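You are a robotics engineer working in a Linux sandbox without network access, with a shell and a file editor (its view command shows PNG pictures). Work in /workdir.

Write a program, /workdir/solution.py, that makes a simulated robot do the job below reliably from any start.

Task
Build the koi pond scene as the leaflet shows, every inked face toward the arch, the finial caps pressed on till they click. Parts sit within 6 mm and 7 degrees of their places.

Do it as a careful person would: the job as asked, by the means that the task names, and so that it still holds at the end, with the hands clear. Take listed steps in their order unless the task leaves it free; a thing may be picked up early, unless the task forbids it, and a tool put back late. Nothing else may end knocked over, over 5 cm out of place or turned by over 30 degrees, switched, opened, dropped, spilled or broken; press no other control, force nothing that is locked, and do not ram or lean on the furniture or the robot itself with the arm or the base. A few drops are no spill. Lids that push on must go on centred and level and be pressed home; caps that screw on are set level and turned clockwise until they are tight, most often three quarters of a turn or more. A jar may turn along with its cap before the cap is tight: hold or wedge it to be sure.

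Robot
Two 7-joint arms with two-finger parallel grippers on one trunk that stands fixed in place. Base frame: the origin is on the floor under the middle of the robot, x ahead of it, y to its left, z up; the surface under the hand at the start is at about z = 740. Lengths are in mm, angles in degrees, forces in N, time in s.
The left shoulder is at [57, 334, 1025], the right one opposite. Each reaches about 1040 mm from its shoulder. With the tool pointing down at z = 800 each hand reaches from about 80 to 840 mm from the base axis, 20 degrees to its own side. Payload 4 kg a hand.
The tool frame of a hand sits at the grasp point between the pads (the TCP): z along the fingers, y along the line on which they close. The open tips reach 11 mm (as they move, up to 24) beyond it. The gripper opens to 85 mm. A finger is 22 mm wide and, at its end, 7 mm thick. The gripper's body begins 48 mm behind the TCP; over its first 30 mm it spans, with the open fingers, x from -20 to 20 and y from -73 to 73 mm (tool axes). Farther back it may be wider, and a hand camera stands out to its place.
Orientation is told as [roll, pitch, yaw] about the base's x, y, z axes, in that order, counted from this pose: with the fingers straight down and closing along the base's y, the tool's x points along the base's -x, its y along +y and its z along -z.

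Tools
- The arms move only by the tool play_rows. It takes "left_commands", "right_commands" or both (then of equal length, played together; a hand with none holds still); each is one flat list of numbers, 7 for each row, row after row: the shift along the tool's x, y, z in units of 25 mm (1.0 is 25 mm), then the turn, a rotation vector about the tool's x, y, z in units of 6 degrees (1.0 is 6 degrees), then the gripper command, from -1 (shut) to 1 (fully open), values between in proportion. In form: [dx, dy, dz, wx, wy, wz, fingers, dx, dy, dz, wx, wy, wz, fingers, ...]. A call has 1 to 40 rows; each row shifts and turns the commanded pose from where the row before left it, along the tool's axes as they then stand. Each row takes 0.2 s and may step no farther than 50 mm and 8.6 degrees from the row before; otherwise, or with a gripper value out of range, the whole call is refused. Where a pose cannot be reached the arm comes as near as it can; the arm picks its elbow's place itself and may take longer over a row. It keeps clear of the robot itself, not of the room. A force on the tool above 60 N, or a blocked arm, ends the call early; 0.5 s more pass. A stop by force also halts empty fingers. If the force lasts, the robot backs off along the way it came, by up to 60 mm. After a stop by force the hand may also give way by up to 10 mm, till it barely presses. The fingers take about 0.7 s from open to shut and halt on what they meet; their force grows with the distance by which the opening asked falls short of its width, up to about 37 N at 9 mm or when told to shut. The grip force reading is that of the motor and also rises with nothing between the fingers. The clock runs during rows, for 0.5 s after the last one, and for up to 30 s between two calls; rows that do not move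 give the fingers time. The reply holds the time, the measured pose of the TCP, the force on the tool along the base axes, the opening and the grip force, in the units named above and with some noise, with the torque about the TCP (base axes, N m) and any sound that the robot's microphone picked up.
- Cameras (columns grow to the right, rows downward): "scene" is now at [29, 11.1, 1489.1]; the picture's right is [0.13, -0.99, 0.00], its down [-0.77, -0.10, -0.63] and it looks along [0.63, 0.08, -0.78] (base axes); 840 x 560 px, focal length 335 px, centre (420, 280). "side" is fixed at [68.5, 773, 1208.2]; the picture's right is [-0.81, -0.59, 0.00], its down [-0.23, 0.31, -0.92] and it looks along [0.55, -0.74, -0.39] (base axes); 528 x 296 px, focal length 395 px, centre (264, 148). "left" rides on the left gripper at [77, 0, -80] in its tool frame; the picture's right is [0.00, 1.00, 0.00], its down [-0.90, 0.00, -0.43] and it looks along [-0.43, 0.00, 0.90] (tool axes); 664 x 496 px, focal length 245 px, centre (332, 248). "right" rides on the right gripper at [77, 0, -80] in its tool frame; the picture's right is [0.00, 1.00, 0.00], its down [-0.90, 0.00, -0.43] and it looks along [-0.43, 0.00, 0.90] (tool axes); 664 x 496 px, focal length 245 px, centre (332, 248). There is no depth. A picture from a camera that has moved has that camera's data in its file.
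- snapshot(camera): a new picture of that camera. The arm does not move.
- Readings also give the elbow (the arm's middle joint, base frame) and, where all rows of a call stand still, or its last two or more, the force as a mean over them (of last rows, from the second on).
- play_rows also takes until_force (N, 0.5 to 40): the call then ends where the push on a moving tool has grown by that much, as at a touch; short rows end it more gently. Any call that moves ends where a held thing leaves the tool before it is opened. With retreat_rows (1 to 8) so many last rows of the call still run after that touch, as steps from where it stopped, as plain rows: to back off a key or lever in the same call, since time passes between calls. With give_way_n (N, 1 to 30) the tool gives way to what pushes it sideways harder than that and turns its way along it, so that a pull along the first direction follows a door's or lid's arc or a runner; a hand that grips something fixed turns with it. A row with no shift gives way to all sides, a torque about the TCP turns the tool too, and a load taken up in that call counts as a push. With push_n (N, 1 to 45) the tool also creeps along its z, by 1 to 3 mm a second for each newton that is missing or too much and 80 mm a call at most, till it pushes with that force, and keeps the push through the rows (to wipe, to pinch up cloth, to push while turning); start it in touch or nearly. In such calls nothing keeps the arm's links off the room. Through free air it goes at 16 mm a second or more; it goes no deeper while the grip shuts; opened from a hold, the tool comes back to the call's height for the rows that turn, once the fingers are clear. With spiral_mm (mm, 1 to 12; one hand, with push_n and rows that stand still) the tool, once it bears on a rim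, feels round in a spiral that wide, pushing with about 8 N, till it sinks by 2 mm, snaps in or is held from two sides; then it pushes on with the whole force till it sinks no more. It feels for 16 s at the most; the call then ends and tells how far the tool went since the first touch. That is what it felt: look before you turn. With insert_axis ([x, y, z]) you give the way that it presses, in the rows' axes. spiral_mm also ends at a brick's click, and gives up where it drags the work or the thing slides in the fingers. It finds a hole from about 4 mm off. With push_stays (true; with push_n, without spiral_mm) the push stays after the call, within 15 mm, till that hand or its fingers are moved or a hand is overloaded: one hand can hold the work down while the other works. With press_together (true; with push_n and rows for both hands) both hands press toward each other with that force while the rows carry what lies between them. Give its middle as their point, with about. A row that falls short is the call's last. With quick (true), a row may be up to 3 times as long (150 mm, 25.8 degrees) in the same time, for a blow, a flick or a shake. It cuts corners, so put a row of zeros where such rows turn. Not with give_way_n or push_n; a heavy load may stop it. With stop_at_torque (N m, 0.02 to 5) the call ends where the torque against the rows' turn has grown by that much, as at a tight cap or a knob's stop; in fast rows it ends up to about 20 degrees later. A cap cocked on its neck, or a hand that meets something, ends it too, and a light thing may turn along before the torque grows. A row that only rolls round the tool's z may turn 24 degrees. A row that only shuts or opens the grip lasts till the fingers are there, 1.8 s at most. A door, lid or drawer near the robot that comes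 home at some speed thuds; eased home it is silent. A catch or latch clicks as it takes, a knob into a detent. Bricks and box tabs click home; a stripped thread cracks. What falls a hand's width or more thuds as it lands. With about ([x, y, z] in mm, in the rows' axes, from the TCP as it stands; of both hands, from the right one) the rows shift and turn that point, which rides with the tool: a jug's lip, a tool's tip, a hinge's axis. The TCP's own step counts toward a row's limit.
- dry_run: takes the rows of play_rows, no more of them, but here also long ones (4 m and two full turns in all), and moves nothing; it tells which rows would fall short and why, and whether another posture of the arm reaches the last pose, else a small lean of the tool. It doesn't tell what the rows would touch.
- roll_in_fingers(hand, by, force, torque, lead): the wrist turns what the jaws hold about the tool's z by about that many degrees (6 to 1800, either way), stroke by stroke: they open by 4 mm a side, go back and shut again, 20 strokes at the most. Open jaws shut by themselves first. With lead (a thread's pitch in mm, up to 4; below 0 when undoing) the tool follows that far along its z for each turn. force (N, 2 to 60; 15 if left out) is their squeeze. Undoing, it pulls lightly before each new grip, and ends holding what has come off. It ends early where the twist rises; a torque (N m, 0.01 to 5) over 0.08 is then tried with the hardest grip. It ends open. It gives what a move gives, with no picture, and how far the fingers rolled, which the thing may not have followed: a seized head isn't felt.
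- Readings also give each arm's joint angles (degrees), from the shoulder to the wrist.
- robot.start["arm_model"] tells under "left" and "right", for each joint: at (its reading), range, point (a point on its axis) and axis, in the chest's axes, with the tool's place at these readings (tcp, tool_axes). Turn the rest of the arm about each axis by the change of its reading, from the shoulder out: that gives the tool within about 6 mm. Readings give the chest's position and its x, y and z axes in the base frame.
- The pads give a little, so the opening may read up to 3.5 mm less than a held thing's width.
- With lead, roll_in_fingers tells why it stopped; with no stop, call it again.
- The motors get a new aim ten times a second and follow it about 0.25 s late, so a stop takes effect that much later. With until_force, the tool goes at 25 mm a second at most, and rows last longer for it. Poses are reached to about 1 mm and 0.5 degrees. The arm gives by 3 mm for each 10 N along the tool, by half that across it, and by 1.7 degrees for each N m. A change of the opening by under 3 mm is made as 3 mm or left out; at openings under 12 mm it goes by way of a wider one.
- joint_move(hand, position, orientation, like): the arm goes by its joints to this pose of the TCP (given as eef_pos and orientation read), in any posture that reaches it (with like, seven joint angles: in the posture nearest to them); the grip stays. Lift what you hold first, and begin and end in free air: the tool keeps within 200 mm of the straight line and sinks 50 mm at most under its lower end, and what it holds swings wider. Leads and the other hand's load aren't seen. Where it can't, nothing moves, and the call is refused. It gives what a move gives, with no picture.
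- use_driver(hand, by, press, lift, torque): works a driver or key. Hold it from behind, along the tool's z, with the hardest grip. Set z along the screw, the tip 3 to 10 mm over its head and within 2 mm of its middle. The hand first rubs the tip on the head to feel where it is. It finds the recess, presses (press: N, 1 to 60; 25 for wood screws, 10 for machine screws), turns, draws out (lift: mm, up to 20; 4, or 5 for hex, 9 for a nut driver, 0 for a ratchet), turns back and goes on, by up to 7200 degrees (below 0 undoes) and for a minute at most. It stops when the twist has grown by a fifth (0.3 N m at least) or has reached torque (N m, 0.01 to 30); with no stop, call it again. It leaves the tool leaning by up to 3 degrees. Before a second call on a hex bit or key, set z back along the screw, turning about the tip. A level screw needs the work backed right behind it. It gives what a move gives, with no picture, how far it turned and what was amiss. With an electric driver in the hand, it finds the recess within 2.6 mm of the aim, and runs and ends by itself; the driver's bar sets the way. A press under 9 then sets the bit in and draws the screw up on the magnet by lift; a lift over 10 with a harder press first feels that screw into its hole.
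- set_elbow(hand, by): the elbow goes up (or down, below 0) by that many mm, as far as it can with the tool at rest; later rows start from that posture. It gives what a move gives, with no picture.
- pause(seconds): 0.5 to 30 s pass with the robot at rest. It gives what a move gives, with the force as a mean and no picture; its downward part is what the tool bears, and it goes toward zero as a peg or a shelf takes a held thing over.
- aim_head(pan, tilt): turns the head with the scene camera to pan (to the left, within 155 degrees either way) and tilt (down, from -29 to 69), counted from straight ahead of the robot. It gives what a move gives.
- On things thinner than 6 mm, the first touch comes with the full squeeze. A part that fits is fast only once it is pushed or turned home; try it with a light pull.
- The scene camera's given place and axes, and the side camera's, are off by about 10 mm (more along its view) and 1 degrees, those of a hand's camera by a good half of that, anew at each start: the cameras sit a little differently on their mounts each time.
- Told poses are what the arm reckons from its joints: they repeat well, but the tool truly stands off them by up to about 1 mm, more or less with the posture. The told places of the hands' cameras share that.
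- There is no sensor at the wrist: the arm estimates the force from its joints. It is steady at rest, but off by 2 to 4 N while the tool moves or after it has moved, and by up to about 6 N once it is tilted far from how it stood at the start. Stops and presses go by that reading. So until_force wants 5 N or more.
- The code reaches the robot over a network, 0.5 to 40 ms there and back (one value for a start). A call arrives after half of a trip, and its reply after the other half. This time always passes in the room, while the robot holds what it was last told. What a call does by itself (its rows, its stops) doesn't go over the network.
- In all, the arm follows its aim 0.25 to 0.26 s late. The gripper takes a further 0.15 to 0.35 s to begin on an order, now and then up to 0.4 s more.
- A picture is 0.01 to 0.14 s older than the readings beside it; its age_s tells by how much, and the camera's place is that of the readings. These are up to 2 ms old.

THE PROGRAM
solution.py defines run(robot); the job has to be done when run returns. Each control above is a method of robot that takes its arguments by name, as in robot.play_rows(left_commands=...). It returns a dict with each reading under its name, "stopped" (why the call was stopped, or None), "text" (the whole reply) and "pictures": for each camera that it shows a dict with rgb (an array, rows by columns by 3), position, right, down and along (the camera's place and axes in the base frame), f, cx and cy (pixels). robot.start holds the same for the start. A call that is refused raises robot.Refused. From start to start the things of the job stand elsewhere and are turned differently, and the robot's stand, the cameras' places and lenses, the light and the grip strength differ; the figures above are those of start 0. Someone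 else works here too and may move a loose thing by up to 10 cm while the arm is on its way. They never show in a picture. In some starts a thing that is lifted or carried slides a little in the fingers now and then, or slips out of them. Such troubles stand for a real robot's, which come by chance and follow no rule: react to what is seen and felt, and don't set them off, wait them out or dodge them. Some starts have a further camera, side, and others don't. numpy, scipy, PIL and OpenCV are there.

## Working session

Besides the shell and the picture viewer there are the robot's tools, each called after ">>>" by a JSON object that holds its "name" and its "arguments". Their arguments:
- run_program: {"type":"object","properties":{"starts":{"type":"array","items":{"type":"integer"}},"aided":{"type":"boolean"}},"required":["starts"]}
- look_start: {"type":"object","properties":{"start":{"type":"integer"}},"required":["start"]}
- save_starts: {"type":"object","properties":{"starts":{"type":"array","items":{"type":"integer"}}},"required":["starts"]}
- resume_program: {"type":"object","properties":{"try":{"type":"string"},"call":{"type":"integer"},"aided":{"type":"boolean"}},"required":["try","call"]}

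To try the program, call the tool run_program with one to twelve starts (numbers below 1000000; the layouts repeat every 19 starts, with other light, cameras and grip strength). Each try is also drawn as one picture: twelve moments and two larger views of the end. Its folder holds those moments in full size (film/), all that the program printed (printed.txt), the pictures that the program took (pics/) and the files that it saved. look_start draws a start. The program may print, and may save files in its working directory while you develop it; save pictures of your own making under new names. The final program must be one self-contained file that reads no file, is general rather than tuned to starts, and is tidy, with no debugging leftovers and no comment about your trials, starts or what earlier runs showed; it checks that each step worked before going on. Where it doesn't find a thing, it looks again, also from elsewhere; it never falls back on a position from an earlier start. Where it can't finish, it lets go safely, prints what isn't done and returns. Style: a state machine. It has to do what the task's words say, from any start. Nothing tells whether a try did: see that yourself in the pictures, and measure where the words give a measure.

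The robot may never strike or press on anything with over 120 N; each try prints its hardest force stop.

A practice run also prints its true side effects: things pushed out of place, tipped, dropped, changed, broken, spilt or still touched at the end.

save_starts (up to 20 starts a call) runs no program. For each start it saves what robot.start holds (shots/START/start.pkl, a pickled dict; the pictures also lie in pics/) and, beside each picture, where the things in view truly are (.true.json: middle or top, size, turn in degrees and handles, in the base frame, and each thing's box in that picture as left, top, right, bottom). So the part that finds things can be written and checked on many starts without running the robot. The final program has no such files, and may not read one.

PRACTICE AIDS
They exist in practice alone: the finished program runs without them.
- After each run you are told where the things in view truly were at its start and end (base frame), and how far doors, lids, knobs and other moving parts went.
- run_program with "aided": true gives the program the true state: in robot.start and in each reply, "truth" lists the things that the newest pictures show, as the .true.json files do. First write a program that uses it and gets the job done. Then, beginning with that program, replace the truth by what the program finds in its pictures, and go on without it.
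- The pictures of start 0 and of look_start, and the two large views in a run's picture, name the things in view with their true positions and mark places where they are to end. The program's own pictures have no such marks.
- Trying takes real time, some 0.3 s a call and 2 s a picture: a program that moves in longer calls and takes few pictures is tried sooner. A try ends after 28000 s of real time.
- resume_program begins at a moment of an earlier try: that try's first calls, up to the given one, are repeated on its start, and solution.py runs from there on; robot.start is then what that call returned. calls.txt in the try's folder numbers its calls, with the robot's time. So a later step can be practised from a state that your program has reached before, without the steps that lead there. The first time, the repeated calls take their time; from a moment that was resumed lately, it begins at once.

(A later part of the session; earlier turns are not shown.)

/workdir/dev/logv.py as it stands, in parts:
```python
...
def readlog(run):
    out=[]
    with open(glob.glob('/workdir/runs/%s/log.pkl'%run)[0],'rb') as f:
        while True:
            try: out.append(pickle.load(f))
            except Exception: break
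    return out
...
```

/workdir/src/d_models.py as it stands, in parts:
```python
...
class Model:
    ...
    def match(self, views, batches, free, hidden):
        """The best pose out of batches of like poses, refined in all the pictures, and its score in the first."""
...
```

```bash
cd /workdir/dev; cat rec.py | head -80; cat logv.py | head -60
```

```text
# ---- development recorder
import pickle as _pk, time as _tm, sys as _sys, traceback as _tb
np.set_printoptions(precision=2, suppress=True, linewidth=200)
class Rec:
    def __init__(s, robot):
        s.r = robot; s.start = robot.start; s.Refused = robot.Refused; s.f = open('log.pkl', 'wb'); s.n = 0; s.t = 0; s.c = 0
        _pk.dump(('start', {}, {k: v for k, v in robot.start.items() if k != 'pictures'}), s.f)
    def __getattr__(s, name):
        def f(**kw):
            s.c += 1
            try: r = getattr(s.r, name)(**kw)
            except s.r.Refused as e:
                _pk.dump((name, kw, str(e)), s.f); raise
            s.t = r.get('time_s', s.t); q = dict(r)
            if name == 'snapshot':
                s.n += 1
                q['pictures'] = {c: {**p, 'rgb': cv2.imencode('.png', np.asarray(p['rgb']))[1]} for c, p in r['pictures'].items()}
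            _pk.dump((name, kw, q), s.f); s.f.flush()
            return r
        return f
_LOG = [None]; _J = [None]; _MATCHES = []; _T0 = _tm.time()
def note(*a):
    r = _J[0].rig.robot
    print('%4d %6.1f' % (r.c, r.t), *a, file=_LOG[0]); _LOG[0].flush()
def rel(T):
    D = inv(_J[0].scene.base) @ T; return np.r_[D[:3, 3], turn_of(D)]
def _hook(cls, name, after=None, before=None):
    f = getattr(cls, name)
    def g(self, *a, **k):
        if before: before(self, *a, **k)
        r = f(self, *a, **k)
        if after: after(self, r, *a, **k)
        return r
    g.__name__ = name; setattr(cls, name, g)
def _m(self, r, views, *a, **k):
    J = _J[0]; n = ([p.name for p in J.scene.parts if self in (p.model, p.shown)] + ['leaflet'])[0].split('left ')[-1]
    _MATCHES.append((J.rig.robot.n, self, views, r[0], r[1], a[-1], n)); note('    match', n, len(views), '%.2f' % r[1], rel(r[0]))
    if len(_MATCHES) > 3 and not _KEEP: del _MATCHES[0]
_KEEP = False
def _look(self, r):
    t = self.rig.tracker; r.n = self.rig.robot.n
    if _SEEKS: _pk.dump(({k: v for k, v in vars(r).items() if k != 'rgb'}, t.base), open('views.pkl', 'ab'))
    note('  look', self.name, '#%d' % r.n, t.support, t.expected, t.x[38:], 'err', put(self.error, self.told[:3, 3]) - self.told[:3, 3], 'q', self.read('joint angles').round().astype(int))
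def _call(self, r, tool, **k):
    t = r['text']; snd = [l for l in t.split('\n') if 'sound' in l.lower() or 'heard' in l.lower() or 'click' in l.lower() or 'thud' in l.lower()]
    h = k.get('hand') or ('left' if 'left_commands' in k else 'right')
    if r['stopped'] or snd or tool in ('joint_move', 'set_elbow') or 'push_n' in k or 'until_force' in k:
        note('   ', tool, h, {a: b for a, b in k.items() if 'commands' not in a and a not in ('position', 'orientation', 'like', 'hand')}, str(r['stopped'])[:90], snd, 'F', r[h + '_wrist_force'], 'op', r[h + '_opening'], 'z', r[h + '_eef_pos'][2], 'q', np.round(r[h + '_joint angles']).astype(int))
def _grip(self, r, w):
    if w < 80: note('    grip', self.name, w, self.opening, self.read('grasp_force'))
def _state(n):
    def b(self, *a):
        x = ''
        if self.scene.held is not None and self.about is not None:
            D = inv(self.seat) @ self.scene.pose(self.part); x = np.r_[D[:3, 3], turn_of(D)]
        if n == 'recover' and not isinstance(a[0], Trouble): _tb.print_exception(a[0], file=_LOG[0]); print('CRASH')
        note(n.upper(), self.part.name if self.part else '', *a, x, 'real %d' % (_tm.time() - _T0))
    _hook(Job, n, before=b)
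def _plan(self, r):
    if r == self.pick: note('  plan', self.arm.name, self.hold.kind, 'w %.1f' % self.hold.width, 'off', self.offset, 'tips', put(self.hold.pose, (0, 0, TIP)), 'z', (self.part.seen @ self.hold.pose)[:3, 2], 'part', rel(self.part.seen))
def _cons(self, r): note('  about', self.about)
def _gauge(self, r, *a, **k):
    J = _J[0]; D = inv(self.scene.grasp @ inv(J.hold.pose)); E = inv(self.scene.base @ J.part.seat) @ self.scene.pose(J.part)
    note('  gauge slide', np.r_[D[:3, 3], turn_of(D)], 'at', np.r_[E[:3, 3], turn_of(E)])
def _route(self, r, arm, goal, *a, **k):
    if r is None: note('    no route', arm.name, rel(goal)[:3] if arm.rig.tracker.placed else '', 'slack %.0f' % arm.slack(goal))
def _seek(self, r, views, *a, **k):
    r = r[0]; J = _J[0]; n = [p.name for p in J.scene.parts if self in (p.model, p.shown)][0].split('left ')[-1]
    _MATCHES.append((J.rig.robot.n, self, views, r[0], r[1], a[-2], n)); note('    seek', n, len(views), '%.2f' % r[1], rel(r[0]), 'low %.1f' % (put(r[0], self.cloud)[:, 2].min() - J.scene.top + 20), 'real %d' % (_tm.time() - _T0))
    if not _KEEP: _pk.dump(dict(views=[dict(vars(v)) for v in views], args=a[:4], part=n, found=r, **_snap(J)), open('seek%d_%d.pkl' % (J.rig.robot.c, len(_MATCHES)), 'wb')) if _SEEKS and len(views) > 1 else None
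_SEEKS = True
_hook(Model, 'match', _m); _hook(Model, 'seek', lambda self, *a: isinstance(self, Finial) or _seek(self, *a)); _hook(Finial, 'seek', _seek); _hook(Arm, 'look', _look); _hook(Rig, 'call', _call); _hook(Arm, 'grip', _grip); _hook(Job, 'plan', _plan); _hook(Job, 'consider', _cons); _hook(Scout, 'gauge', _gauge); _hook(Scout, 'gauge_afresh', _gauge); _hook(Pilot, 'route', _route); _hook(Pilot, 'unroll', lambda self, r, arm, goal: r and note('    unrolled', arm.name))
for _n in 'find_base survey search locate plan pick consider carry align insert release feel recover finish check press press_home present set_down hand_over give_up inspect'.split():
    if hasattr(Job, _n): _state(_n)
_PF = 'seen near strayed seated failures tab'.split()
def _snap(self):
    r = self.rig.robot; t = self.tracker; P = self.scene.parts
    return dict(tr={k: v for k, v in vars(t).items() if k != 'hidden'}, parts=[{**{k: getattr(p, k) for k in _PF}, 'plain': p.shown is p.model} for p in P], racks=self.scene.racks, leaflet=self.scene.leaflet,
import pickle, cv2, numpy as np, glob, io, contextlib, os
def readlog(run):
    out=[]
    with open(glob.glob('/workdir/runs/%s/log.pkl'%run)[0],'rb') as f:
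        while True:
            try: out.append(pickle.load(f))
            except Exception: break
    return out
def pic(e):
    p=dict(list(e[2]['pictures'].values())[0]); p['rgb']=cv2.imdecode(p['rgb'],1); return p
class End(BaseException): pass
class Replay:
    """strict: replays calls in order"""
    class Refused(Exception): pass
    def __init__(s,run,upto=None):
        s.log=readlog(run)[:upto]; s.start=s.log[0][2]; s.k=0; s.c=0; s.t=0; s.n=0
    def __getattr__(s,name):
        def f(**kw):
            if s.k+1>=len(s.log): raise End()
            e=s.log[s.k+1]
            if e[0]!=name: print('DIVERGED',s.c+1,e[0],name); raise End()
            s.c+=1; s.k+=1
            if isinstance(e[2],str): raise s.Refused(e[2])
            r=dict(e[2]); s.t=r.get('time_s',s.t)
            if name=='snapshot': r['pictures']={kw['camera']:pic(e)}; s.n+=1
            return r
        return f
def source(job=None):
    return ''.join(open(f).read() for f in sorted(glob.glob('/workdir/src/*.py')))+open('/workdir/dev/rec.py').read()+(open('/workdir/dev/'+job).read() if job else '')
def replay(run,src=None,upto=None):
    """re-runs a program (the run's own if none is given) on the run's log"""
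    ns={}; os.chdir('/workdir/tmp'); exec(compile(src or open(glob.glob('/workdir/runs/%s/solution.py'%run)[0]).read(),'sol','exec'),ns)
    views=[]; V=ns['View']; init=V.__init__
    def hook(self,p): init(self,p); views.append(self)
    V.__init__=hook; ns['Rec']=lambda r:setattr(r,'f',io.BytesIO()) or r; ns['_KEEP']=True
    try: ns['run'](Replay(run,upto))
    except End: pass
    os.chdir('/workdir/dev')
    return ns,views,ns['_J'][0]
def ortho(v,T,y0,y1,z0,z1,s,grid=10,x=-1.5):
    ys=y1-np.arange(int((y1-y0)*s))/s; zs=z1-np.arange(int((z1-z0)*s))/s
    Y,Z=np.meshgrid(ys,zs); X=np.stack([Y*0+x,Y,Z],-1)@T[:3,:3].T+T[:3,3]
    im=v.pick(v.project(X),method=cv2.INTER_CUBIC)
    im=np.clip(255*(np.clip(im,0,255)/255)**.7,0,255).astype(np.uint8)
    if grid:
        for y in range(int(np.ceil(y0/grid))*grid,int(y1)+1,grid):
            for z in range(int(np.ceil(z0/grid))*grid,int(z1)+1,grid):
                cv2.circle(im,(int(round((y1-y)*s)),int(round((z1-z)*s))),2,(0,255,255) if y==0 or z==0 else (255,0,255),-1)
    return im
def pics(run):
    return [pic(e)['rgb'] for e in readlog(run) if e[0]=='snapshot']
def overlay(ns,m,size=440):
    """crops of a logged match with its contour"""
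    n,model,views,T,sc,hid,name=m; out=[]
    for v in views:
        px=v.project(ns['put'](T,model.cloud)); c=(px.min(0)+px.max(0))/2; r=max(np.ptp(px,axis=0).max()*.62,45); k=size/2/r
        M=np.array([[-k,0,size/2+k*c[0]],[0,-k,size/2+k*c[1]]])
        im=cv2.warpAffine(v.rgb,M,(size,size),flags=cv2.INTER_CUBIC); im=np.clip(255*(np.clip(im,0,255)/255)**.75,0,255).astype(np.uint8)
        for q in v.project(ns['put'](T,model.outline(v,T,lambda v,X:np.any([ns['boxes_hide'](b,ns['put'](u,v.eye),ns['put'](u,X)) for u,b in v.hands],0))[0])): cv2.circle(im,tuple(np.int32((M@np.r_[q,1]).round())),1,(0,255,255),-1)
        cv2.putText(im,'#%d %s %.2f'%(getattr(v,'n',0),name,sc),(4,16),0,.55,(255,0,255),2); out.append(im)
```

```bash
cd /workdir/dev; cat > lg.py <<'E'
import sys; from logv import *
L=readlog(sys.argv[1]); a,b=int(sys.argv[2]),int(sys.argv[3])
for i in range(a,b+1):
    n,kw,r=L[i]
    if n in('dry_run',): continue
    if isinstance(r,str): print(i,n,'REFUSED',r[:100]); continue
    if n=='snapshot': print(i,'snap',kw['camera']); continue
    h=kw.get('hand') or ('left' if 'left_commands' in kw else 'right')
    k=len(kw.get(h+'_commands',[]))//7
    s=[l for l in r['text'].split('\n') if 'heard' in l]
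    print(i,n[:5],h[0],k,kw.get('until_force',''),np.round(r[h+'_eef_pos']).astype(int).tolist(),'F',np.round(r[h+'_wrist_force']).astype(int).tolist(),'op',r[h+'_opening'],'gf',r[h+'_grasp_force'],(r['stopped'] or '')[:70],*s)
E
python lg.py 024_start1 1003 1070; grep -n "right post" ../runs/024_start1/notes.txt | head -20
```

```text
1003 play_ r 2  [595, -181, 933] F [1, -1, 1] op 85.2 gf 0.1 
1004 pause r 0  [595, -181, 933] F [2, -1, 0] op 85.2 gf 0.0 
1005 snap right
1007 play_ r 4  [597, -181, 966] F [1, -3, 1] op 30.7 gf 0.0 
1008 play_ r 12  [652, -180, 966] F [0, -1, 0] op 30.7 gf 0.1 
1009 play_ r 5  [651, -179, 890] F [1, 0, 0] op 30.4 gf 0.0 
1010 play_ r 5 12 [650, -179, 870] F [0, -2, 1] op 30.4 gf 0.0 
1011 play_ r 2  [650, -179, 871] F [1, -2, 0] op 13.9 gf 29.6 
1012 play_ r 4  [650, -179, 893] F [0, -2, -1] op 13.9 gf 29.6 
1014 play_ r 3  [650, -180, 909] F [0, -1, 0] op 13.9 gf 29.7 
1015 play_ r 4  [650, -180, 909] F [1, -1, 2] op 20.8 gf 0.0 
1016 play_ r 2  [650, -180, 909] F [0, -1, 2] op 8.1 gf 29.5 
1018 play_ r 1  [649, -180, 914] F [0, 0, 0] op 8.1 gf 29.9 
1019 play_ r 7  [490, -52, 913] F [2, -6, -6] op 9.3 gf 29.5 
1021 play_ r 1  [490, -52, 914] F [2, -6, -8] op 9.3 gf 29.8 
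1022 play_ r 1  [487, -50, 914] F [6, -5, -10] op 9.6 gf 29.5 
1023 play_ r 2  [487, -43, 911] F [1, -1, 10] op 9.6 gf 30.0  heard: thud
1025 play_ l 8  [380, 380, 1088] F [1, 2, -1] op 84.9 gf 0.0 
1027 play_ r 3  [484, -43, 922] F [-2, -2, -1] op 8.1 gf 29.7 
1029 play_ r 2  [486, -46, 920] F [-2, 2, 7] op 8.1 gf 29.2 
1031 play_ r 1  [488, -46, 920] F [-3, 4, 14] op 8.1 gf 29.4 
1033 play_ r 8  [469, -254, 1021] F [-1, 0, -2] op 8.1 gf 29.2 
1035 play_ r 2  [471, -250, 1029] F [1, -2, -3] op 8.1 gf 29.9 
1036 joint r 0  [470, -250, 1028] F [0, -2, 0] op 8.1 gf 30.3 
1038 play_ r 8  [487, -45, 920] F [-1, 2, 10] op 8.1 gf 29.2 
1040 play_ r 1  [487, -45, 920] F [0, 3, 16] op 8.1 gf 30.3 
1042 play_ r 1  [487, -46, 919] F [0, 6, 20] op 8.1 gf 29.9 
1043 play_ r 2  [487, -42, 914] F [-3, 8, 39] op 8.1 gf 30.0 
1045 play_ r 3  [486, -48, 916] F [-2, 5, 15] op 8.1 gf 29.4 
1047 play_ r 1  [486, -48, 916] F [-2, 5, 17] op 8.1 gf 29.9 
1048 play_ r 2  [488, -43, 914] F [-2, 8, 35] op 8.1 gf 30.0 
1050 play_ r 1  [488, -43, 914] F [-2, 8, 34] op 8.1 gf 29.2 
1051 play_ r 1  [486, -46, 915] F [-1, 10, 37] op 8.1 gf 29.8 
1052 play_ r 2  [487, -40, 913] F [-3, 14, 55] op 8.1 gf 29.6 
1054 play_ r 2  [486, -45, 915] F [-2, 12, 35] op 8.1 gf 30.1 
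1056 play_ r 8  [470, -262, 1012] F [-1, 1, 0] op 8.1 gf 29.7 
1058 play_ r 3  [471, -251, 1029] F [0, -1, -3] op 8.1 gf 29.8 
1059 joint r 0  [471, -249, 1028] F [1, 0, 0] op 8.1 gf 30.0 
1061 play_ r 8  [486, -48, 920] F [-4, -3, 10] op 8.1 gf 29.8 
1062 play_ r 2  [486, -45, 920] F [-6, -3, 33] op 8.1 gf 30.5 
1064 play_ r 1  [486, -46, 920] F [-5, 0, 40] op 8.1 gf 29.7 
1066 play_ r 1  [487, -46, 920] F [-6, 1, 47] op 8.1 gf 29.6 
1067 play_ r 2  [489, -46, 920] F [-1, -2, 3] op 8.1 gf 30.2 stopped in row 2 (right hand): the force on the tool passed its limit 
1069 play_ r 4  [489, -46, 950] F [-1, -1, -1] op 8.1 gf 29.8 
1070 play_ r 23  [502, -15, 950] F [-1, -1, 0] op 8.1 gf 29.9 
675: 998 1481.1 LOCATE right post  real 1765
677:1005 1490.6     match right post 1 0.86 [  86.29 -231.87   -3.      0.      0.     -0.97]
678:1005 1490.6 PLAN right post  real 1773
680:1005 1490.6 PICK right post  real 1773
683:1012 1501.3 CONSIDER right post [ 162.52 -132.77   20.55    0.19   -0.29   -1.07] real 1782
685:1012 1501.3 CARRY right post [ 162.52 -132.77   20.55    0.19   -0.29   -1.07] real 1782
686:1016 1506.1 DROPPED right post [  87. -232.   36.]
689:1043 1531.2 RECOVER right post there is no way to the seat of the right post [ 0.47  5.92 41.18 -0.1  -0.1   0.14] real 1824
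690:1043 1531.2 CONSIDER right post [ 0.47  5.92 41.18 -0.1  -0.1   0.14] real 1824
692:1043 1531.2 CARRY right post [ 0.47  5.92 41.18 -0.1  -0.1   0.14] real 1824
695:1067 1550.2 RECOVER right post there is no way to the seat of the right post [ 2.73  2.59 47.08 -0.1  -0.1  -0.06] real 1856
696:1067 1550.2 PRESENT right post [ 2.73  2.59 47.08 -0.1  -0.1  -0.06] real 1856
701:1079 1570.8 HAND_OVER right post [  19.53  171.83  139.4    18.15 -109.95  122.36] real 1888
709:1092 1606.4 CONSIDER right post [  21.57  172.72  139.8    18.57 -109.62  122.89] real 1927
711:1092 1606.4 PRESENT right post  real 1927
720:1109 1623.0 HAND_OVER right post  real 1951
727:1121 1648.9 CONSIDER right post  real 1978
729:1121 1648.9 CARRY right post [  17.93  111.21  161.74    2.61   60.04 -166.38] real 1978
731:1125 1657.7 ALIGN right post [-0.1  -0.86 27.76  0.3   0.09 -0.02] real 1987
740:1139 1668.7 INSERT right post [-0.08 -0.11 26.28  0.67  0.09 -0.02] real 2005
```

```bash
cd /workdir; sed -n 696,760p runs/024_start1/notes.txt | cut -c1-230 | grep -v "set_elbow\|grip "; cat src/b_vis.py
```

```text
1067 1550.2 PRESENT right post [ 2.73  2.59 47.08 -0.1  -0.1  -0.06] real 1856
1075 1567.0   look left #144 0 42 [560.39  54.03 768.73   0.86] err [ 1.95  2.64 -0.14] q [ -98   -2 -140  135   92   11   74]
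1079 1570.8   look left #145 0 41 [560.39  54.03 768.73   0.86] err [ 1.26  2.02 -0.24] q [-105  -26 -148   85   11   64  104]
1079 1570.8     seek post 2 0.93 [ -56.47   72.83  139.4    18.15 -109.95  122.36] low 149.1 real 1888
1079 1570.8   gauge slide [ -2.47  -6.46 -37.2   -3.39  -1.13 -19.08] at [  19.53  171.83  139.4    18.15 -109.95  122.36]
1079 1570.8 HAND_OVER right post [  19.53  171.83  139.4    18.15 -109.95  122.36] real 1888
1081 1570.8     no route left [-37.1   28.34 201.22] slack 82
1082 1589.8     joint_move left {} None [] F [2.4, 1.2, -0.1] op 84.9 z 1088.8 q [ -50    8  -35   95  -11   91 -123]
1086 1596.4     play_rows left {'until_force': 8} None [] F [1.2, 2.4, 3.9] op 34.7 z 916.9 q [   5   50  -39   66   14   84 -128]
1092 1606.4 CONSIDER right post [  21.57  172.72  139.8    18.57 -109.62  122.89] real 1927
1092 1606.4   about None
1092 1606.4 PRESENT right post  real 1927
1100 1618.0   look right #146 0 49 [560.39  54.03 768.73   0.86] err [-0.57  0.53 -0.08] q [-49 -16 -85 122 162 -16  -1]
1102 1618.0     no route right [-168.24   -5.55  322.47] slack 187
1104 1618.0     no route right [-193.32   -1.31  338.37] slack 181
1109 1623.0   look right #147 0 50 [560.39  54.03 768.73   0.86] err [-0.65  0.48  0.06] q [ -86  -28 -119   77  174  -72  -48]
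1109 1623.0     seek post 2 0.91 [ -57.01   13.52  161.45    2.7    59.69 -166.75] low 166.3 real 1951
1109 1623.0   gauge slide [-0.62  1.94  1.28  0.68  0.45  3.81] at [  18.99  112.52  161.45    2.7    59.69 -166.75]
1109 1623.0 HAND_OVER right post  real 1951
1115 1639.1     play_rows right {'until_force': 8} None [] F [-0.1, 0.0, -0.3] op 34.1 z 1014.3 q [-137  -29 -146   84  137  -70  -85]
1121 1648.9 CONSIDER right post  real 1978
1121 1648.9   about 0
1121 1648.9 CARRY right post [  17.93  111.21  161.74    2.61   60.04 -166.38] real 1978
1125 1657.7 ALIGN right post [-0.1  -0.86 27.76  0.3   0.09 -0.02] real 1987
1127 1658.7   look right #148 0 28 [560.39  54.03 768.73   0.86] err [-0.53  0.68  0.11] q [-154  -31 -174   94  157  -52   83]
1129 1658.7     no route left [-166.34  -99.    118.06] slack 163
1131 1658.7     no route left [-192.32  -99.    133.06] slack 159
1133 1658.7     no route left [-178.41  -99.    104.58] slack 139
1139 1668.7   look left #149 0 39 [560.39  54.03 768.73   0.86] err [ 1.54 -0.03  1.38] q [ -74  -86  -67  120  -92   78 -149]
1139 1668.7     match post 1 0.85 [-76.08 -99.11  26.28   0.67   0.09  -0.02]
1139 1668.7   gauge slide [ 0.02  0.64 -1.18  0.37 -0.   -0.  ] at [-0.08 -0.11 26.28  0.67  0.09 -0.02]
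1139 1668.7 INSERT right post [-0.08 -0.11 26.28  0.67  0.09 -0.02] real 2005
1143 1673.3     play_rows right {'until_force': 6} stopped in row 8 (right hand): the force on the tool changed by as much as was asked; the  [] F [-0.2, -1.1, -0.3] op 13.9 z 891.0 q [-141  -34 -155   94  145  -55   93]
1144 1674.9 ALIGN right post [-0.3  -0.25 27.79  0.17 -0.   -0.05] real 2017
1146 1675.9   look right #150 0 28 [560.39  54.03 768.73   0.86] err [-0.55  0.69  0.11] q [-136  -34 -146   93  141  -59   96]
1151 1679.2   look left #151 0 41 [560.39  54.03 768.73   0.86] err [ 1.24 -0.2   1.04] q [ -76  -96  -58  110  -87   87 -175]
1151 1679.2     match post 1 0.91 [-76.07 -99.89  27.3    0.01  -0.    -0.05]
1151 1679.2   gauge slide [ 0.16  0.   -1.27  0.2  -0.   -0.  ] at [-0.07 -0.89 27.3   0.01 -0.   -0.05]
1151 1679.2 INSERT right post [-0.07 -0.89 27.3   0.01 -0.   -0.05] real 2024
1153 1682.4     play_rows right {'until_force': 6} stopped in row 7 (right hand): the force on the tool changed by as much as was asked; the  [] F [-0.5, -0.6, -1.2] op 13.9 z 890.9 q [-136  -36 -146   94  140  -58   97]
1154 1684.0 ALIGN right post [ 1.04 -0.51 28.    0.01  0.   -0.05] real 2030
1156 1685.0   look right #152 0 29 [560.39  54.03 768.73   0.86] err [-0.55  0.7   0.11] q [-135  -35 -145   93  140  -60   96]
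1158 1686.1   look left #153 0 41 [560.39  54.03 768.73   0.86] err [ 1.24 -0.2   1.04] q [ -76  -96  -58  110  -87   87 -175]
1158 1686.1     match post 1 0.91 [-74.91 -99.17  27.74   0.1    0.    -0.05]
1158 1686.1   gauge slide [ 0.2   0.44 -1.13  0.3  -0.   -0.  ] at [ 1.09 -0.17 27.74  0.1   0.   -0.05]
1158 1686.1 INSERT right post [ 1.09 -0.17 27.74  0.1   0.   -0.05] real 2035
1162 1690.7     play_rows right {'until_force': 6} stopped in row 7 (right hand): the force on the tool changed by as much as was asked; the  [] F [-0.7, -0.9, 1.1] op 13.9 z 890.9 q [-135  -36 -145   95  139  -58   98]
1163 1692.2 ALIGN right post [-1.63 -1.13 27.44  0.1   0.   -0.05] real 2045
1165 1693.3   look right #154 0 28 [560.39  54.03 768.73   0.86] err [-0.55  0.69  0.1 ] q [-134  -35 -144   93  140  -60   97]
1167 1694.4   look left #155 0 39 [560.39  54.03 768.73   0.86] err [ 1.24 -0.2   1.04] q [ -76  -96  -58  110  -87   87 -175]
1167 1694.4     match post 1 0.91 [ -77.56 -100.11   27.24    0.19    0.     -0.05]
# ---------------------------------------------------------------- pictures

class View:
    """A picture with its camera's pose."""

    def __init__(self, picture):
        u, _, vt = np.linalg.svd(np.array([picture['right'], picture['down'], picture['along']], float).T)
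        self.told = self.pose = frame(picture['position'], u @ vt)
        self.rgb = np.asarray(picture['rgb'], np.float32)
        self.f, self.centre = picture['f'], np.array([picture['cx'], picture['cy']]) - 0.5
        self.white = np.full(3, 155.0)        # the mat's colour
        self.hands = []                       # the hands' inverse poses and boxes when it was taken

    @property
    def eye(self):
        return self.pose[:3, 3]

    def project(self, X, pose=None):
        q = put(inv(self.pose if pose is None else pose), X)
        return self.centre + self.f * q[..., :2] / np.maximum(q[..., 2:], 1.0)

    def inside(self, pixels, margin=3):
        return ((pixels > margin) & (pixels < np.array(self.rgb.shape[1::-1]) - 1 - margin)).all(-1)

    def pick(self, pixels, image=None, method=cv2.INTER_LINEAR):
        """The image's values at a two-dimensional array of pixels."""
        return cv2.remap(self.rgb if image is None else image, np.clip(pixels, -9, 9999).astype(np.float32), None, method)

    def colours(self, X):
        """The colours at a two-dimensional array of points, where the mat's is (100, 100, 100)."""
        return self.pick(self.project(X)) * np.float32(100 / self.white)

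    def edges(self, X, along, outward, reach, channel=None):
        """Looks for an edge up to `reach` pixels to either side of each point.

        `channel` weighs the colours so that they rise outward; without it any change of colour counts.
        Gives the pixels, the outward directions in the picture, the edges' offsets and their strengths.
        """
        pixels = self.project(X)
        t = unit(self.project(X + 0.1 * along) - pixels)
        n = t[:, ::-1] * (1, -1)
        n *= np.where(((self.project(X + 0.1 * outward) - pixels) * n).sum(1) < 0, -1, 1)[:, None]
        steps = span(-reach - 0.75, reach + 0.75, 0.25)
        line = pixels[:, None] + steps[None, :, None] * n[:, None]
        profile = np.mean([self.pick(line + k * t[:, None], method=cv2.INTER_CUBIC) for k in (-0.6, 0, 0.6)], 0)
        slope = profile[:, 4:] - profile[:, :-4]
        slope = norm(slope, axis=2) if channel is None else (slope * channel[:, None]).sum(2)
        peaks = (slope[:, 1:-1] >= slope[:, :-2]) & (slope[:, 1:-1] >= slope[:, 2:])
        i = np.argmax(np.where(peaks, slope[:, 1:-1], 0) * np.exp(-0.5 * (steps[3:-3] / reach) ** 2), 1)
        k = np.arange(len(i))
        before, top, after = slope[k, i], slope[k, i + 1], slope[k, i + 2]
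        offset = steps[i + 3] + 0.125 * np.clip((before - after) / np.minimum(before - 2 * top + after, -1e-6), -1, 1)
        return pixels, n, offset, top * peaks[k, i] * self.inside(pixels, reach + 2)


def robust_fit(residuals, start, information, mean, rounds=4):
    """Least squares with a Gaussian prior that sets outliers aside; gives the answer and its information."""
    x = np.array(start, float)
    r = residuals(x)
    J = np.stack([(residuals(x + 0.01 * e) - r) / 0.01 for e in np.eye(len(x))], 1)
    for k in range(rounds + 1):
        weight = 1 / (1 + (r / (1.0 if k > 1 else 3.0)) ** 2)
        H = information + J.T @ (J * weight[:, None])
        x -= np.linalg.solve(H, J.T @ (weight * r) + information @ (x - mean))
        r = residuals(x)
    return x, H


# ---------------------------------------------------------------- the base and the calibration

PITCH = 19.0                                  # between the rows of slots; row 0 is at the back
BASE_SIZE = np.array([188.0, 230.0, 20.0])
SOCKETS = [(-76.0, 99.0), (-76.0, -99.0)]
HOLES = ([((4 - row) * PITCH, 0.0, 3.7, 121.2) for row in range(0, 9, 2)]
         + [((4 - row) * PITCH, s * y, 3.7, 17.2) for row, y in ((1, 60), (3, 32), (5, 50), (7, 26)) for s in (1, -1)]
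         + [(x, y, 14.8, 14.8) for x, y in SOCKETS])


def hole_edges():
    """Points on the rims of the base's holes, in facing pairs, with their outward directions and their holes."""
    rows = []
    for k, (x, y, dx, dy) in enumerate(HOLES):
        for t in span(-0.5, 0.5, 1 / max(4, dy // 9))[1:-1]:
            rows += [(x + s * dx / 2, y + t * dy, 0, s, 0, 0, k) for s in (1, -1)]
        for t in (-0.25, 0, 0.25) if dx > 10 else (0, 0):
            rows += [(x + t * dx, y + s * dy / 2, 0, 0, s, 0, k) for s in (1, -1)]
    rows = np.array(rows, float)
    return rows[:, :3], rows[:, 3:6], rows[:, 6].astype(int)


def border_edges():
    """Points on the border of the base's top, with their outward directions."""
    N = np.repeat([[1.0, 0, 0], [-1, 0, 0], [0, 1, 0], [0, -1, 0]], 14, 0)
    t = np.tile(span(-0.92, 0.92, 1.84 / 13), 4)[:, None]
    return (N + t * np.cross(N, (0, 0, 1))) * BASE_SIZE / 2, N


def find_base(view, top):
    """The base's rough pose from its pattern of slots, or None; `top` is about the height of its top."""
    best, scale = (0.55, None), 2.0
    filled = cv2.morphologyEx(view.rgb, cv2.MORPH_CLOSE, np.ones((9, 9), np.uint8))
    wood = (filled[..., 0] > 1.3 * filled[..., 2] + 10) & (filled[..., 1] > 0.55 * filled[..., 0])
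    slots = np.clip(np.log((filled[..., 0] + 10) / (view.rgb[..., 0] + 10)) - 0.1, 0, 0.5) * wood
    pattern = np.zeros((1200, 1200), np.float32)
    for x, y, dx, dy in HOLES:
        cv2.rectangle(pattern, np.int32(4 * np.array([y - dy / 2, x - dx / 2]) + 600), np.int32(4 * np.array([y + dy / 2, x + dx / 2]) + 599), 1.0, -1)
    pattern = cv2.GaussianBlur(cv2.resize(pattern, (150, 150), interpolation=cv2.INTER_AREA), (0, 0), 0.8)
    xs, ys = span(200, 1000, scale), span(-500, 500, scale)
    for z in top + span(-30, 30, 10):
        floor = cv2.GaussianBlur(view.pick(view.project(mesh(xs, ys, z)).reshape(len(xs), len(ys), 2), slots), (0, 0), 0.6)
        floor += 0.03 * (np.indices(floor.shape).sum(0) % 2).astype(np.float32)   # so that bare ground scores low
        for yaw in span(-24, 24, 2):
            turned = cv2.warpAffine(pattern, cv2.getRotationMatrix2D((74.5, 74.5), -yaw, 1), (150, 150))[22:128, 15:135]
            _, score, _, (j, i) = cv2.minMaxLoc(cv2.matchTemplate(floor, turned, cv2.TM_CCOEFF_NORMED))
            if score > best[0]:
                best = score, np.array([xs[i] + 52.5 * scale, ys[j] + 59.5 * scale, z, yaw])
    return best[1]


class Tracker:
    """A Kalman filter for the base's place and for what is amiss in the told poses.

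    For each arm it holds the camera's error on its mount, the offsets of the seven joints, and
    a small remainder that lasts only while the arm stays near its posture.
    """
    MOUNT, JOINTS, REMAINDER = np.arange(6), np.arange(6, 13), np.arange(13, 19)
    BASE = np.arange(38, 42)
    SPREAD = np.array([4.0] * 3 + [0.6] * 3 + [0.12] * 7 + [0.25] * 3 + [0.04] * 3)

    def __init__(self):
        self.x = np.zeros(42)
        self.P = np.diag(np.r_[self.SPREAD, self.SPREAD, np.ones(4)] ** 2)
        self.postures = {}
        self.placed = False
        self.filled = set()                   # holes that hold a part
        self.hidden = lambda view, X: np.zeros(len(X), bool)
        self.whites = {}                      # the mat's colour in each camera
        self.support = self.expected = 0      # how many edges agreed in the last picture, and how many should have

    @staticmethod
    def base_at(v):
        return shift(*v[:3]) @ spin(z=v[3])

    @property
    def base(self):
        return self.base_at(self.x[self.BASE])

    @property
    def agrees(self):
        """Whether the last picture showed the base where it is thought to be."""
        return self.support >= max(20, 0.5 * self.expected)

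    @property
    def lost(self):
        """Whether the last picture should have shown the base well, but did not."""
        return self.expected > 50 and self.support < 0.25 * self.expected

    def place_base(self, v):
        self.x[self.BASE], self.placed = v, True
        self.P[self.BASE, :] = self.P[:, self.BASE] = 0
        self.loosen(8.0, 2.0)
        self.P[40, 40] = 10.0 ** 2

    def loosen(self, distance, angle):
        """The base may have slid."""
        self.P[self.BASE, self.BASE] += np.array([distance, distance, 0, angle]) ** 2

    def follow(self, arm):
        """Lets the remainder fade as the arm changes its posture; gives the arm's place in the state."""
        first, q = 19 * (arm.side < 0), arm.read('joint angles')
        keep = np.exp(-(norm(q - self.postures.setdefault(arm.name, q)) / 40) ** 2)
        if keep < 0.9:
            i = first + self.REMAINDER
            self.x[i] *= keep
            self.P[i, :] *= keep
            self.P[:, i] *= keep
            self.P[i, i] += (1 - keep ** 2) * self.SPREAD[self.REMAINDER] ** 2
            self.postures[arm.name] = q
        return first

    def error_of(self, v, joints, tcp):
        points, axes = joints
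        offsets, remainder = v[self.JOINTS], v[self.REMAINDER]
        d = np.radians(offsets) @ np.cross(axes, tcp - points) + remainder[:3]
        return frame(tcp + d, turn(offsets @ axes + remainder[3:])) @ frame(-tcp)

    def arm_error(self, arm):
        first = self.follow(arm)
        return self.error_of(self.x[first:first + 19], arm.joints(), arm.read('eef_pos'))

    def measure(self, view, base, reach):
        """The base's edges in a picture: points in the base's frame, their pixels and their directions there,
        and how many points should have been in sight."""
        X, N, hole = hole_edges()
        border, out = border_edges()
        facing = ((put(inv(base), view.eye) - border) * out).sum(1) > 0
        border[facing, 2] = -BASE_SIZE[2]
        channel = np.vstack([np.tile([0.7, 0.3, 0], (len(X), 1)), np.tile([-1.0, 0, 1], (len(border), 1))])
        m, X, N = len(X), np.vstack([X, border]), np.vstack([N, out]) @ base[:3, :3].T
        pixels, n, offset, strength = view.edges(put(base, X), np.cross(N, (0, 0, 1)), N, reach, channel)
        beside = view.pick((pixels + (offset + np.r_[np.full(m, 2.0), np.full(len(X) - m, -2.5)])[:, None] * n)[None])[0]
        in_sight = view.inside(pixels, reach + 2) & ~self.hidden(view, put(base, X))
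        in_sight[:m] &= ~np.isin(hole, list(self.filled))
        good = in_sight & (strength > 0.09 * beside[:, 0] + 2) & (beside[:, 0] > 1.15 * beside[:, 2] + 5)
        good[:m] = np.repeat(good[:m].reshape(-1, 2).all(1), 2)
        offset[:m] -= np.repeat(offset[:m].reshape(-1, 2).mean(1), 2)
        offset[m:] += np.where(facing, 0.7, 0.15)     # shade makes the border seem to lie farther in
        return X[good], (pixels + offset[:, None] * n)[good], n[good], in_sight.sum()

    def update(self, arm, view):
        """Fits the base in a picture and sets the picture's true pose."""
        first = self.follow(arm)
        joints, tcp = arm.joints(), arm.read('eef_pos')
        marks = mesh((-60, 60), (-60, 60), 0)

        def camera(x):
            v = x[first:first + 19]
            return self.error_of(v, joints, tcp) @ view.told @ twist(v[self.MOUNT])

        def corners(x):
            return view.project(put(self.base_at(x[self.BASE]), marks), camera(x)).ravel()

        view.pose, view.white = camera(self.x), self.whites.get(arm.name, view.white)
        self.support = self.expected = 0
        if not self.placed:
            return
        x, information = self.x, inv(self.P)
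        J = np.stack([(corners(x + 0.01 * e) - corners(x)) / 0.01 for e in np.eye(42)], 1)
        doubt = np.sqrt(np.diag(J @ self.P @ J.T).max())
        rough = find_base(view, x[40]) if doubt > 3 else None
        if rough is not None:
            seen = view.project(put(self.base_at(rough), marks)).ravel()
            x, _ = robust_fit(lambda x: (corners(x) - seen) / 3, x, information, self.x)
        for reach in [r for r in (6, 4) if r < 3 * doubt] + [3, 2, 1.5]:
            view.pose = camera(x)
            X, pixels, n, self.expected = self.measure(view, self.base_at(x[self.BASE]), reach)
            if len(X) < 12:
                break

            def residuals(x):
                return ((view.project(put(self.base_at(x[self.BASE]), X), camera(x)) - pixels) * n).sum(1) / (0.2 * reach)
            x, H = robust_fit(residuals, x, information, self.x)
        else:
            self.support = int((np.abs(residuals(x)) < 1.5).sum())
        if self.agrees:
            self.x, self.P = x, inv(H)
        view.pose = camera(self.x)
        if self.agrees and self.support > 150 and arm.name not in self.whites:
            border, out = border_edges()
            mat = view.pick(view.project(put(self.base, border + 12 * out - (0, 0, BASE_SIZE[2])))[None])[0]
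            view.white = self.whites[arm.name] = np.median(mat[mat[:, 2] >= np.median(mat[:, 2])], 0)
```

```bash
cd /workdir; python - <<'E'
import re,glob
for f in sorted(glob.glob('runs/0[12]*/notes.txt'))[-10:]:
    bad=[];n=0;st=''
    for l in open(f):
        m=re.match(r'\s*(\d+)\s+\S+ ([A-Z_]+) ',l)
        if m: st=m[2]
        m=re.match(r'\s*(\d+)\s+\S+\s+look (\w+) #\d+ (\d+) (\d+) ',l)
        if m:
            n+=1; s,e=int(m[3]),int(m[4])
            if e>=20 and s<0.25*e: bad.append(f'{m[1]}{m[2][0]}{st[:2]}:{s}/{e}')
    print(f,n,len(bad),' '.join(bad[:28]))
E
cat src/d_models.py | sed -n 1,200p
```

```text
runs/018_start3/notes.txt 47 0 
runs/019_start11/notes.txt 84 1 446lSE:0/20
runs/019_start15/notes.txt 52 2 205rLO:0/20 299rPI:0/25
runs/019_start3/notes.txt 48 0 
runs/020_start22/notes.txt 128 1 965rLO:0/30
runs/020_start30/notes.txt 210 7 852rSE:11/62 1252rLO:0/25 1275rAL:0/23 1492lIN:8/34 1508rLO:0/31 1544rLO:0/20 1549rPI:0/30
runs/021_start0/notes.txt 0 0 
runs/022_start29/notes.txt 152 18 696lPI:0/20 735rPI:0/21 755rLO:0/27 759rLO:0/32 799rLO:0/22 811rLO:0/22 842rLO:0/30 923rLO:0/31 944rLO:0/28 948rLO:0/32 959lPI:0/21 971rLO:0/33 975rLO:0/32 992rLO:0/30 1010rLO:0/29 1028rLO:0/29 1046rLO:0/28 1050rLO:0/32
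runs/023_start32/notes.txt 112 4 538rAL:0/22 595rLO:0/36 641rLO:0/24 731rLO:0/27
runs/024_start1/notes.txt 243 93 820rAL:0/78 985rAL:0/22 1075lPR:0/42 1079lPR:0/41 1100rPR:0/49 1109rPR:0/50 1127rAL:0/28 1139lAL:0/39 1146rAL:0/28 1151lAL:0/41 1156rAL:0/29 1158lAL:0/41 1165rAL:0/28 1167lAL:0/39 1173rAL:0/28 1175lAL:0/44 1183rAL:0/28 1185lAL:0/40 1190rAL:0/31 1192lAL:0/43 1197rAL:0/28 1199lAL:0/42 1204rAL:0/28 1206lAL:0/41 1222rAL:0/29 1228lAL:0/43 1233rAL:0/29 1235lAL:0/45
# ---------------------------------------------------------------- finding a part in pictures

INK = dict(beige=(88, 78, 62), sun=(80, 30, 22), blue=(20, 36, 55), teal=(15, 49, 47), green=(34, 58, 43),
           reed=(28, 46, 22), grey=(37, 36, 32), stalk=(68, 73, 69), white=(85, 80, 75), orange=(86, 42, 16),
           yellow=(88, 68, 17), red=(63, 18, 16), pink=(74, 43, 54), lacquer=(74, 24, 20), peg=(64, 48, 31),
           gold=(74, 56, 14))                 # on an upright face, where the mat is (100, 100, 100)
SKYLIGHT = np.array([0.6, 0.7, 0.88])         # how much lighter a board is where it faces upward
WAYS = np.radians(np.arange(0, 360, 22.5))    # directions in a picture


def likeness(colours, inks):
    """How well colours agree with inks, from 0 to 1; they may be paler, lighter or darker."""
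    a, b = colours + 4, np.asarray(inks, np.float32) + 4
    total, usual = a.sum(-1, keepdims=True), b.sum(-1, keepdims=True)
    tint, wanted = a / total - 1 / 3, b / usual - 1 / 3
    depth = norm(wanted, axis=-1)
    share = np.clip((tint * wanted).sum(-1) / depth ** 2, 0.6, 1.25)
    miss = ((tint - share[..., None] * wanted) ** 2).sum(-1) / (0.023 + 0.16 * depth) ** 2
    shade = np.maximum(np.abs(np.log(total / usual)[..., 0] + 0.15) - 0.45, 0) / 0.45
    return np.exp(-0.5 * (miss + shade ** 2))


def moved(image, d):
    """The image with each pixel taken from d farther on."""
    return cv2.warpAffine(image, np.c_[np.eye(2), -d], image.shape[1::-1], borderMode=cv2.BORDER_REPLICATE)


@functools.lru_cache(4)
def contrasts(view):
    """The picture's colours and, for each of the WAYS, where they change along it rather than across it."""
    rgb = cv2.GaussianBlur(view.rgb * np.float32(100 / view.white), (0, 0), 0.6)
    steps = 1.6 * np.c_[np.cos(WAYS), np.sin(WAYS)]
    near = [moved(rgb, -step) for step in steps]
    change = [np.abs(a - near[k - len(WAYS) // 2]).sum(2) for k, a in enumerate(near)]
    return rgb, [np.clip((change[k] - change[k - len(WAYS) // 4]) / (0.2 * a.sum(2) + 7), 0, 1) for k, a in enumerate(near)]


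@functools.lru_cache(16)
def borders(view, ink, radius):
    """For each of the WAYS, how well a patch of the ink ends that way within some pixels, from 0 to 3."""
    rgb, changes = contrasts(view)
    like = np.float32(np.maximum(likeness(rgb, ink), likeness(rgb, ink * (1 + SKYLIGHT))))
    disc = cv2.getStructuringElement(cv2.MORPH_ELLIPSE, (2 * radius + 1,) * 2)
    return [np.uint8(3 * cv2.blur(cv2.dilate(moved(like, -1.9 * np.array([np.cos(way), np.sin(way)])) * change, disc), (radius | 1,) * 2) + 0.5)
            for way, change in zip(WAYS, changes)]


def trace(line, step):
    """Evenly spaced points along a line, with their directions."""
    d = np.diff(line, axis=0)
    ends = np.cumsum(norm(d, axis=1))
    n = max(1, round(ends[-1] / step))
    s = (np.arange(n) + 0.5) * ends[-1] / n
    i = np.searchsorted(ends, s)
    return line[i + 1] - unit(d[i]) * (ends[i] - s)[:, None], unit(d[i])


def attitudes(step, rolls):
    """Rotations that point the z axis every way, each with these turns about it."""
    angles = [(azimuth, tilt, roll) for tilt in span(0, 180, step) for roll in rolls
              for azimuth in np.linspace(0, 360, max(1, round(360 * np.sin(np.radians(tilt)) / step)), endpoint=False)]
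    return Rotation.from_euler('ZYZ', angles, degrees=True).as_matrix()


class Model:
    """A part's looks.

    A subclass gives its main `ink`, a `cloud` of points within `low` and `high`, `contour(eye)`,
    `hides(eye, X)` and `facing(eye)`, which is 1 where it shows in full and 0 where it is seen end on.
    """
    lit = 0                                   # how much of the skylight its face takes

    @property
    def size(self):
        return norm(self.high - self.low)

    @property
    def middle(self):
        return (self.low + self.high) / 2

    def faced(self, views, pose, hidden):
        return pose

    def outline(self, view, pose, hidden):
        """The contour's points in sight: outer and inner points, directions, one-pixel steps outward, inks."""
        eye = put(inv(pose), view.eye)
        X, inner, along, out, inks = self.contour(eye)
        across = unit(np.cross(X - eye, along))
        across *= (np.sign((across * out).sum(1)) * norm(X - eye, axis=1) / view.f)[:, None]
        seen = view.inside(view.project(put(pose, X))) & ~hidden(view, put(pose, X))
        return [a[seen] for a in (X, inner, along, across, inks * (1 + self.lit * abs(pose[2, 0]) * SKYLIGHT))]

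    def scores(self, view, poses, hidden, gap=1.5, most=400):
        """For each of some like poses, the share of the contour with the right colour within and another without."""
        outline = self.outline(view, poses[len(poses) // 2], hidden)
        X, inner, _, across, inks = (a[::len(a) // most + 1] for a in outline)
        if len(X) < 10:
            return np.zeros(len(poses))
        result = []
        for some in np.array_split(poses, len(poses) // 4000 + 1):
            a, b = (view.colours(put(some, P)) for P in (inner - gap * across, X + gap * across))
            contrast = np.minimum(np.abs(a - b).sum(2) / (0.25 * a.sum(2) + 7), 1)
            result.append((likeness(a, inks) * contrast).mean(1))
        return np.concatenate(result)

    def agreement(self, views, pose, hidden):
        """A pose's score in several pictures; each counts by how much of the part it shows."""
        eyes = [put(inv(pose), view.eye) for view in views]
        shares = [len(self.outline(view, pose, hidden)[0]) / len(self.contour(eye)[0]) * self.facing(eye - self.middle) for view, eye in zip(views, eyes)]
        return np.dot(shares, [self.scores(view, pose[None], hidden)[0] for view in views]) / max(sum(shares), 0.3 * len(views))

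    def refine(self, views, pose, free, hidden):
        """Fits the contour to the edges in the pictures; `free` tells how far it may move along each axis of a twist."""
        start, v = pose, np.zeros(6)
        for reach in (2.5, 1.5, 1.5):
            found = []
            for view in views:
                X, inner, along, across, _ = self.outline(view, pose, hidden)
                if len(X):
                    R = pose[:3, :3].T
                    pixels, n, offset, strength = view.edges(put(pose, X), along @ R, across @ R, reach)
                    rim = np.abs(((X - inner) * across).sum(1)) / (across ** 2).sum(1)
                    found.append((view, X, pixels + offset[:, None] * n, n, np.clip(strength / 20, 0, 1) / (0.2 * reach + 0.5 * rim)))
            if not found:
                break

            def residuals(v):
                T = start @ twist(v * free)
                return np.concatenate([((view.project(put(T, X)) - pixels) * n).sum(1) * weight for view, X, pixels, n, weight in found])
            v, _ = robust_fit(residuals, v, np.eye(6), 0)
            pose = start @ twist(v * free)
        return pose

    def match(self, views, batches, free, hidden):
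        """The best pose out of batches of like poses, refined in all the pictures, and its score in the first."""
        view, leaders = views[0], []
        for poses in batches:
            scores = self.scores(view, poses, hidden, gap=2.2, most=70)
            leaders += [(scores[i] - 0.04 * k, poses[i]) for k, i in enumerate(np.argsort(-scores)[:4])]
        leaders.sort(key=lambda leader: -leader[0])
        fitted = [self.refine(views, pose, free, hidden) for _, pose in leaders[:4]]
        return max(((pose, self.scores(view, pose[None], hidden)[0]) for pose in fitted), key=lambda found: found[1])

    def sweep(self, views, turns, low, high, step, taken):
        """Tries each rotation at all the places of a grid; gives each one's best pose, the best first.

        The part lies between the corners `low` and `high` in x and y, and so does its lowest point in z.
        `taken` marks in each picture the pixels that belong to other things.
        """
        hull = self.cloud[ConvexHull(self.cloud).vertices] @ turns.transpose(0, 2, 1)
        xs, ys, zs = (np.arange(a, b, step) for a, b in zip(low, high + (0, 0, np.ptp(hull[..., 2], axis=1).max() + 3 * step)))
        grid, strides = mesh(zs, xs, ys)[:, [1, 2, 0]], np.array([len(ys), 1, len(xs) * len(ys)])
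        centre, count = (low + high) / 2 + (0, 0, 20), int((high[2] - low[2]) / step + 1) * strides[2]

        @functools.cache
        def volumes(j, ink):
            pixels = views[j].project(grid).reshape(-1, len(ys), 2).astype(np.float32)
            radius = max(1, round(step * views[j].f / norm(views[j].eye - centre)))
            return [views[j].pick(pixels, image * ~taken[j], cv2.INTER_NEAREST).ravel() for image in borders(views[j], ink, radius)]
        found = []
        for R, corner in zip(turns, hull.min(1)):
            total, expected = np.zeros(count, np.uint8), 0
            for j, view in enumerate(views):
                eye = (view.eye - centre) @ R
                X, _, along, out, inks = self.contour(eye + self.middle)
                n = int(85 / len(views) * self.facing(eye))
                i = ((np.arange(n) + j / len(views)) * len(X) / max(n, 1)).astype(int)
                across = np.cross(along[i], unit(eye))
                d = view.project(centre + (across * np.sign((across * out[i]).sum(1))[:, None]) @ R.T) - view.project(centre)
                ways = np.round(np.arctan2(d[:, 1], d[:, 0]) / WAYS[1]).astype(int)
                offsets = np.round((X[i] @ R.T - corner) / step).clip(0).astype(int) @ strides
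                for way, offset, ink in zip(ways.tolist(), offsets.tolist(), inks[i].tolist()):
                    total += volumes(j, tuple(ink))[way][offset:offset + count]
                expected += 1.2 * n
            found.append((total.max() - expected, frame(grid[total.argmax()] - corner, R)))
        return [pose for _, pose in sorted(found, key=lambda match: -match[0])]

    def seek(self, views, turns, low, high, free, hidden, taken):
        """The poses with one of these rotations, or near one, that agree best with the pictures, and their scores.

        `free` tells along and about which of the room's axes it may be moved for a closer fit.
        """
        step, leaders, fitted = np.clip(self.size / 26, 2, 6), [], []
        for pose in self.sweep(views, turns, low, high, step, taken)[:300]:
            if len(leaders) < 12 and all(norm(put(pose, self.cloud) - put(other, self.cloud), axis=1).max() > 4 * step for other in leaders):
                leaders.append(pose)
        for pose in leaders:
            X = put(pose, self.cloud)
            near = turn(mesh(*[span(-8, 8, 4) if axis else 0 for axis in free[3:]])) @ pose[:3, :3]
            margin = 2 * step * (np.array(free[:3]) > 0)
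            pose = self.sweep(views, near, X.min(0) - margin, np.r_[X.max(0)[:2], X[:, 2].min()] + margin, max(step / 2.5, 1.2), taken)[0]
            pose = self.refine(views, pose, np.abs(np.r_[free[:3] @ pose[:3, :3] ** 2, free[3:] @ pose[:3, :3] ** 2]), hidden)
            fitted.append((pose, self.agreement(views, pose, hidden)))
        return sorted(fitted, key=lambda found: -found[1])


class Flat(Model):
    """A board, 3 mm thick, whose inked face looks along -x; its back is of one colour.

    Its outline and the marks on its face are anticlockwise lines of (y, z), each with the ink that lies within.
```

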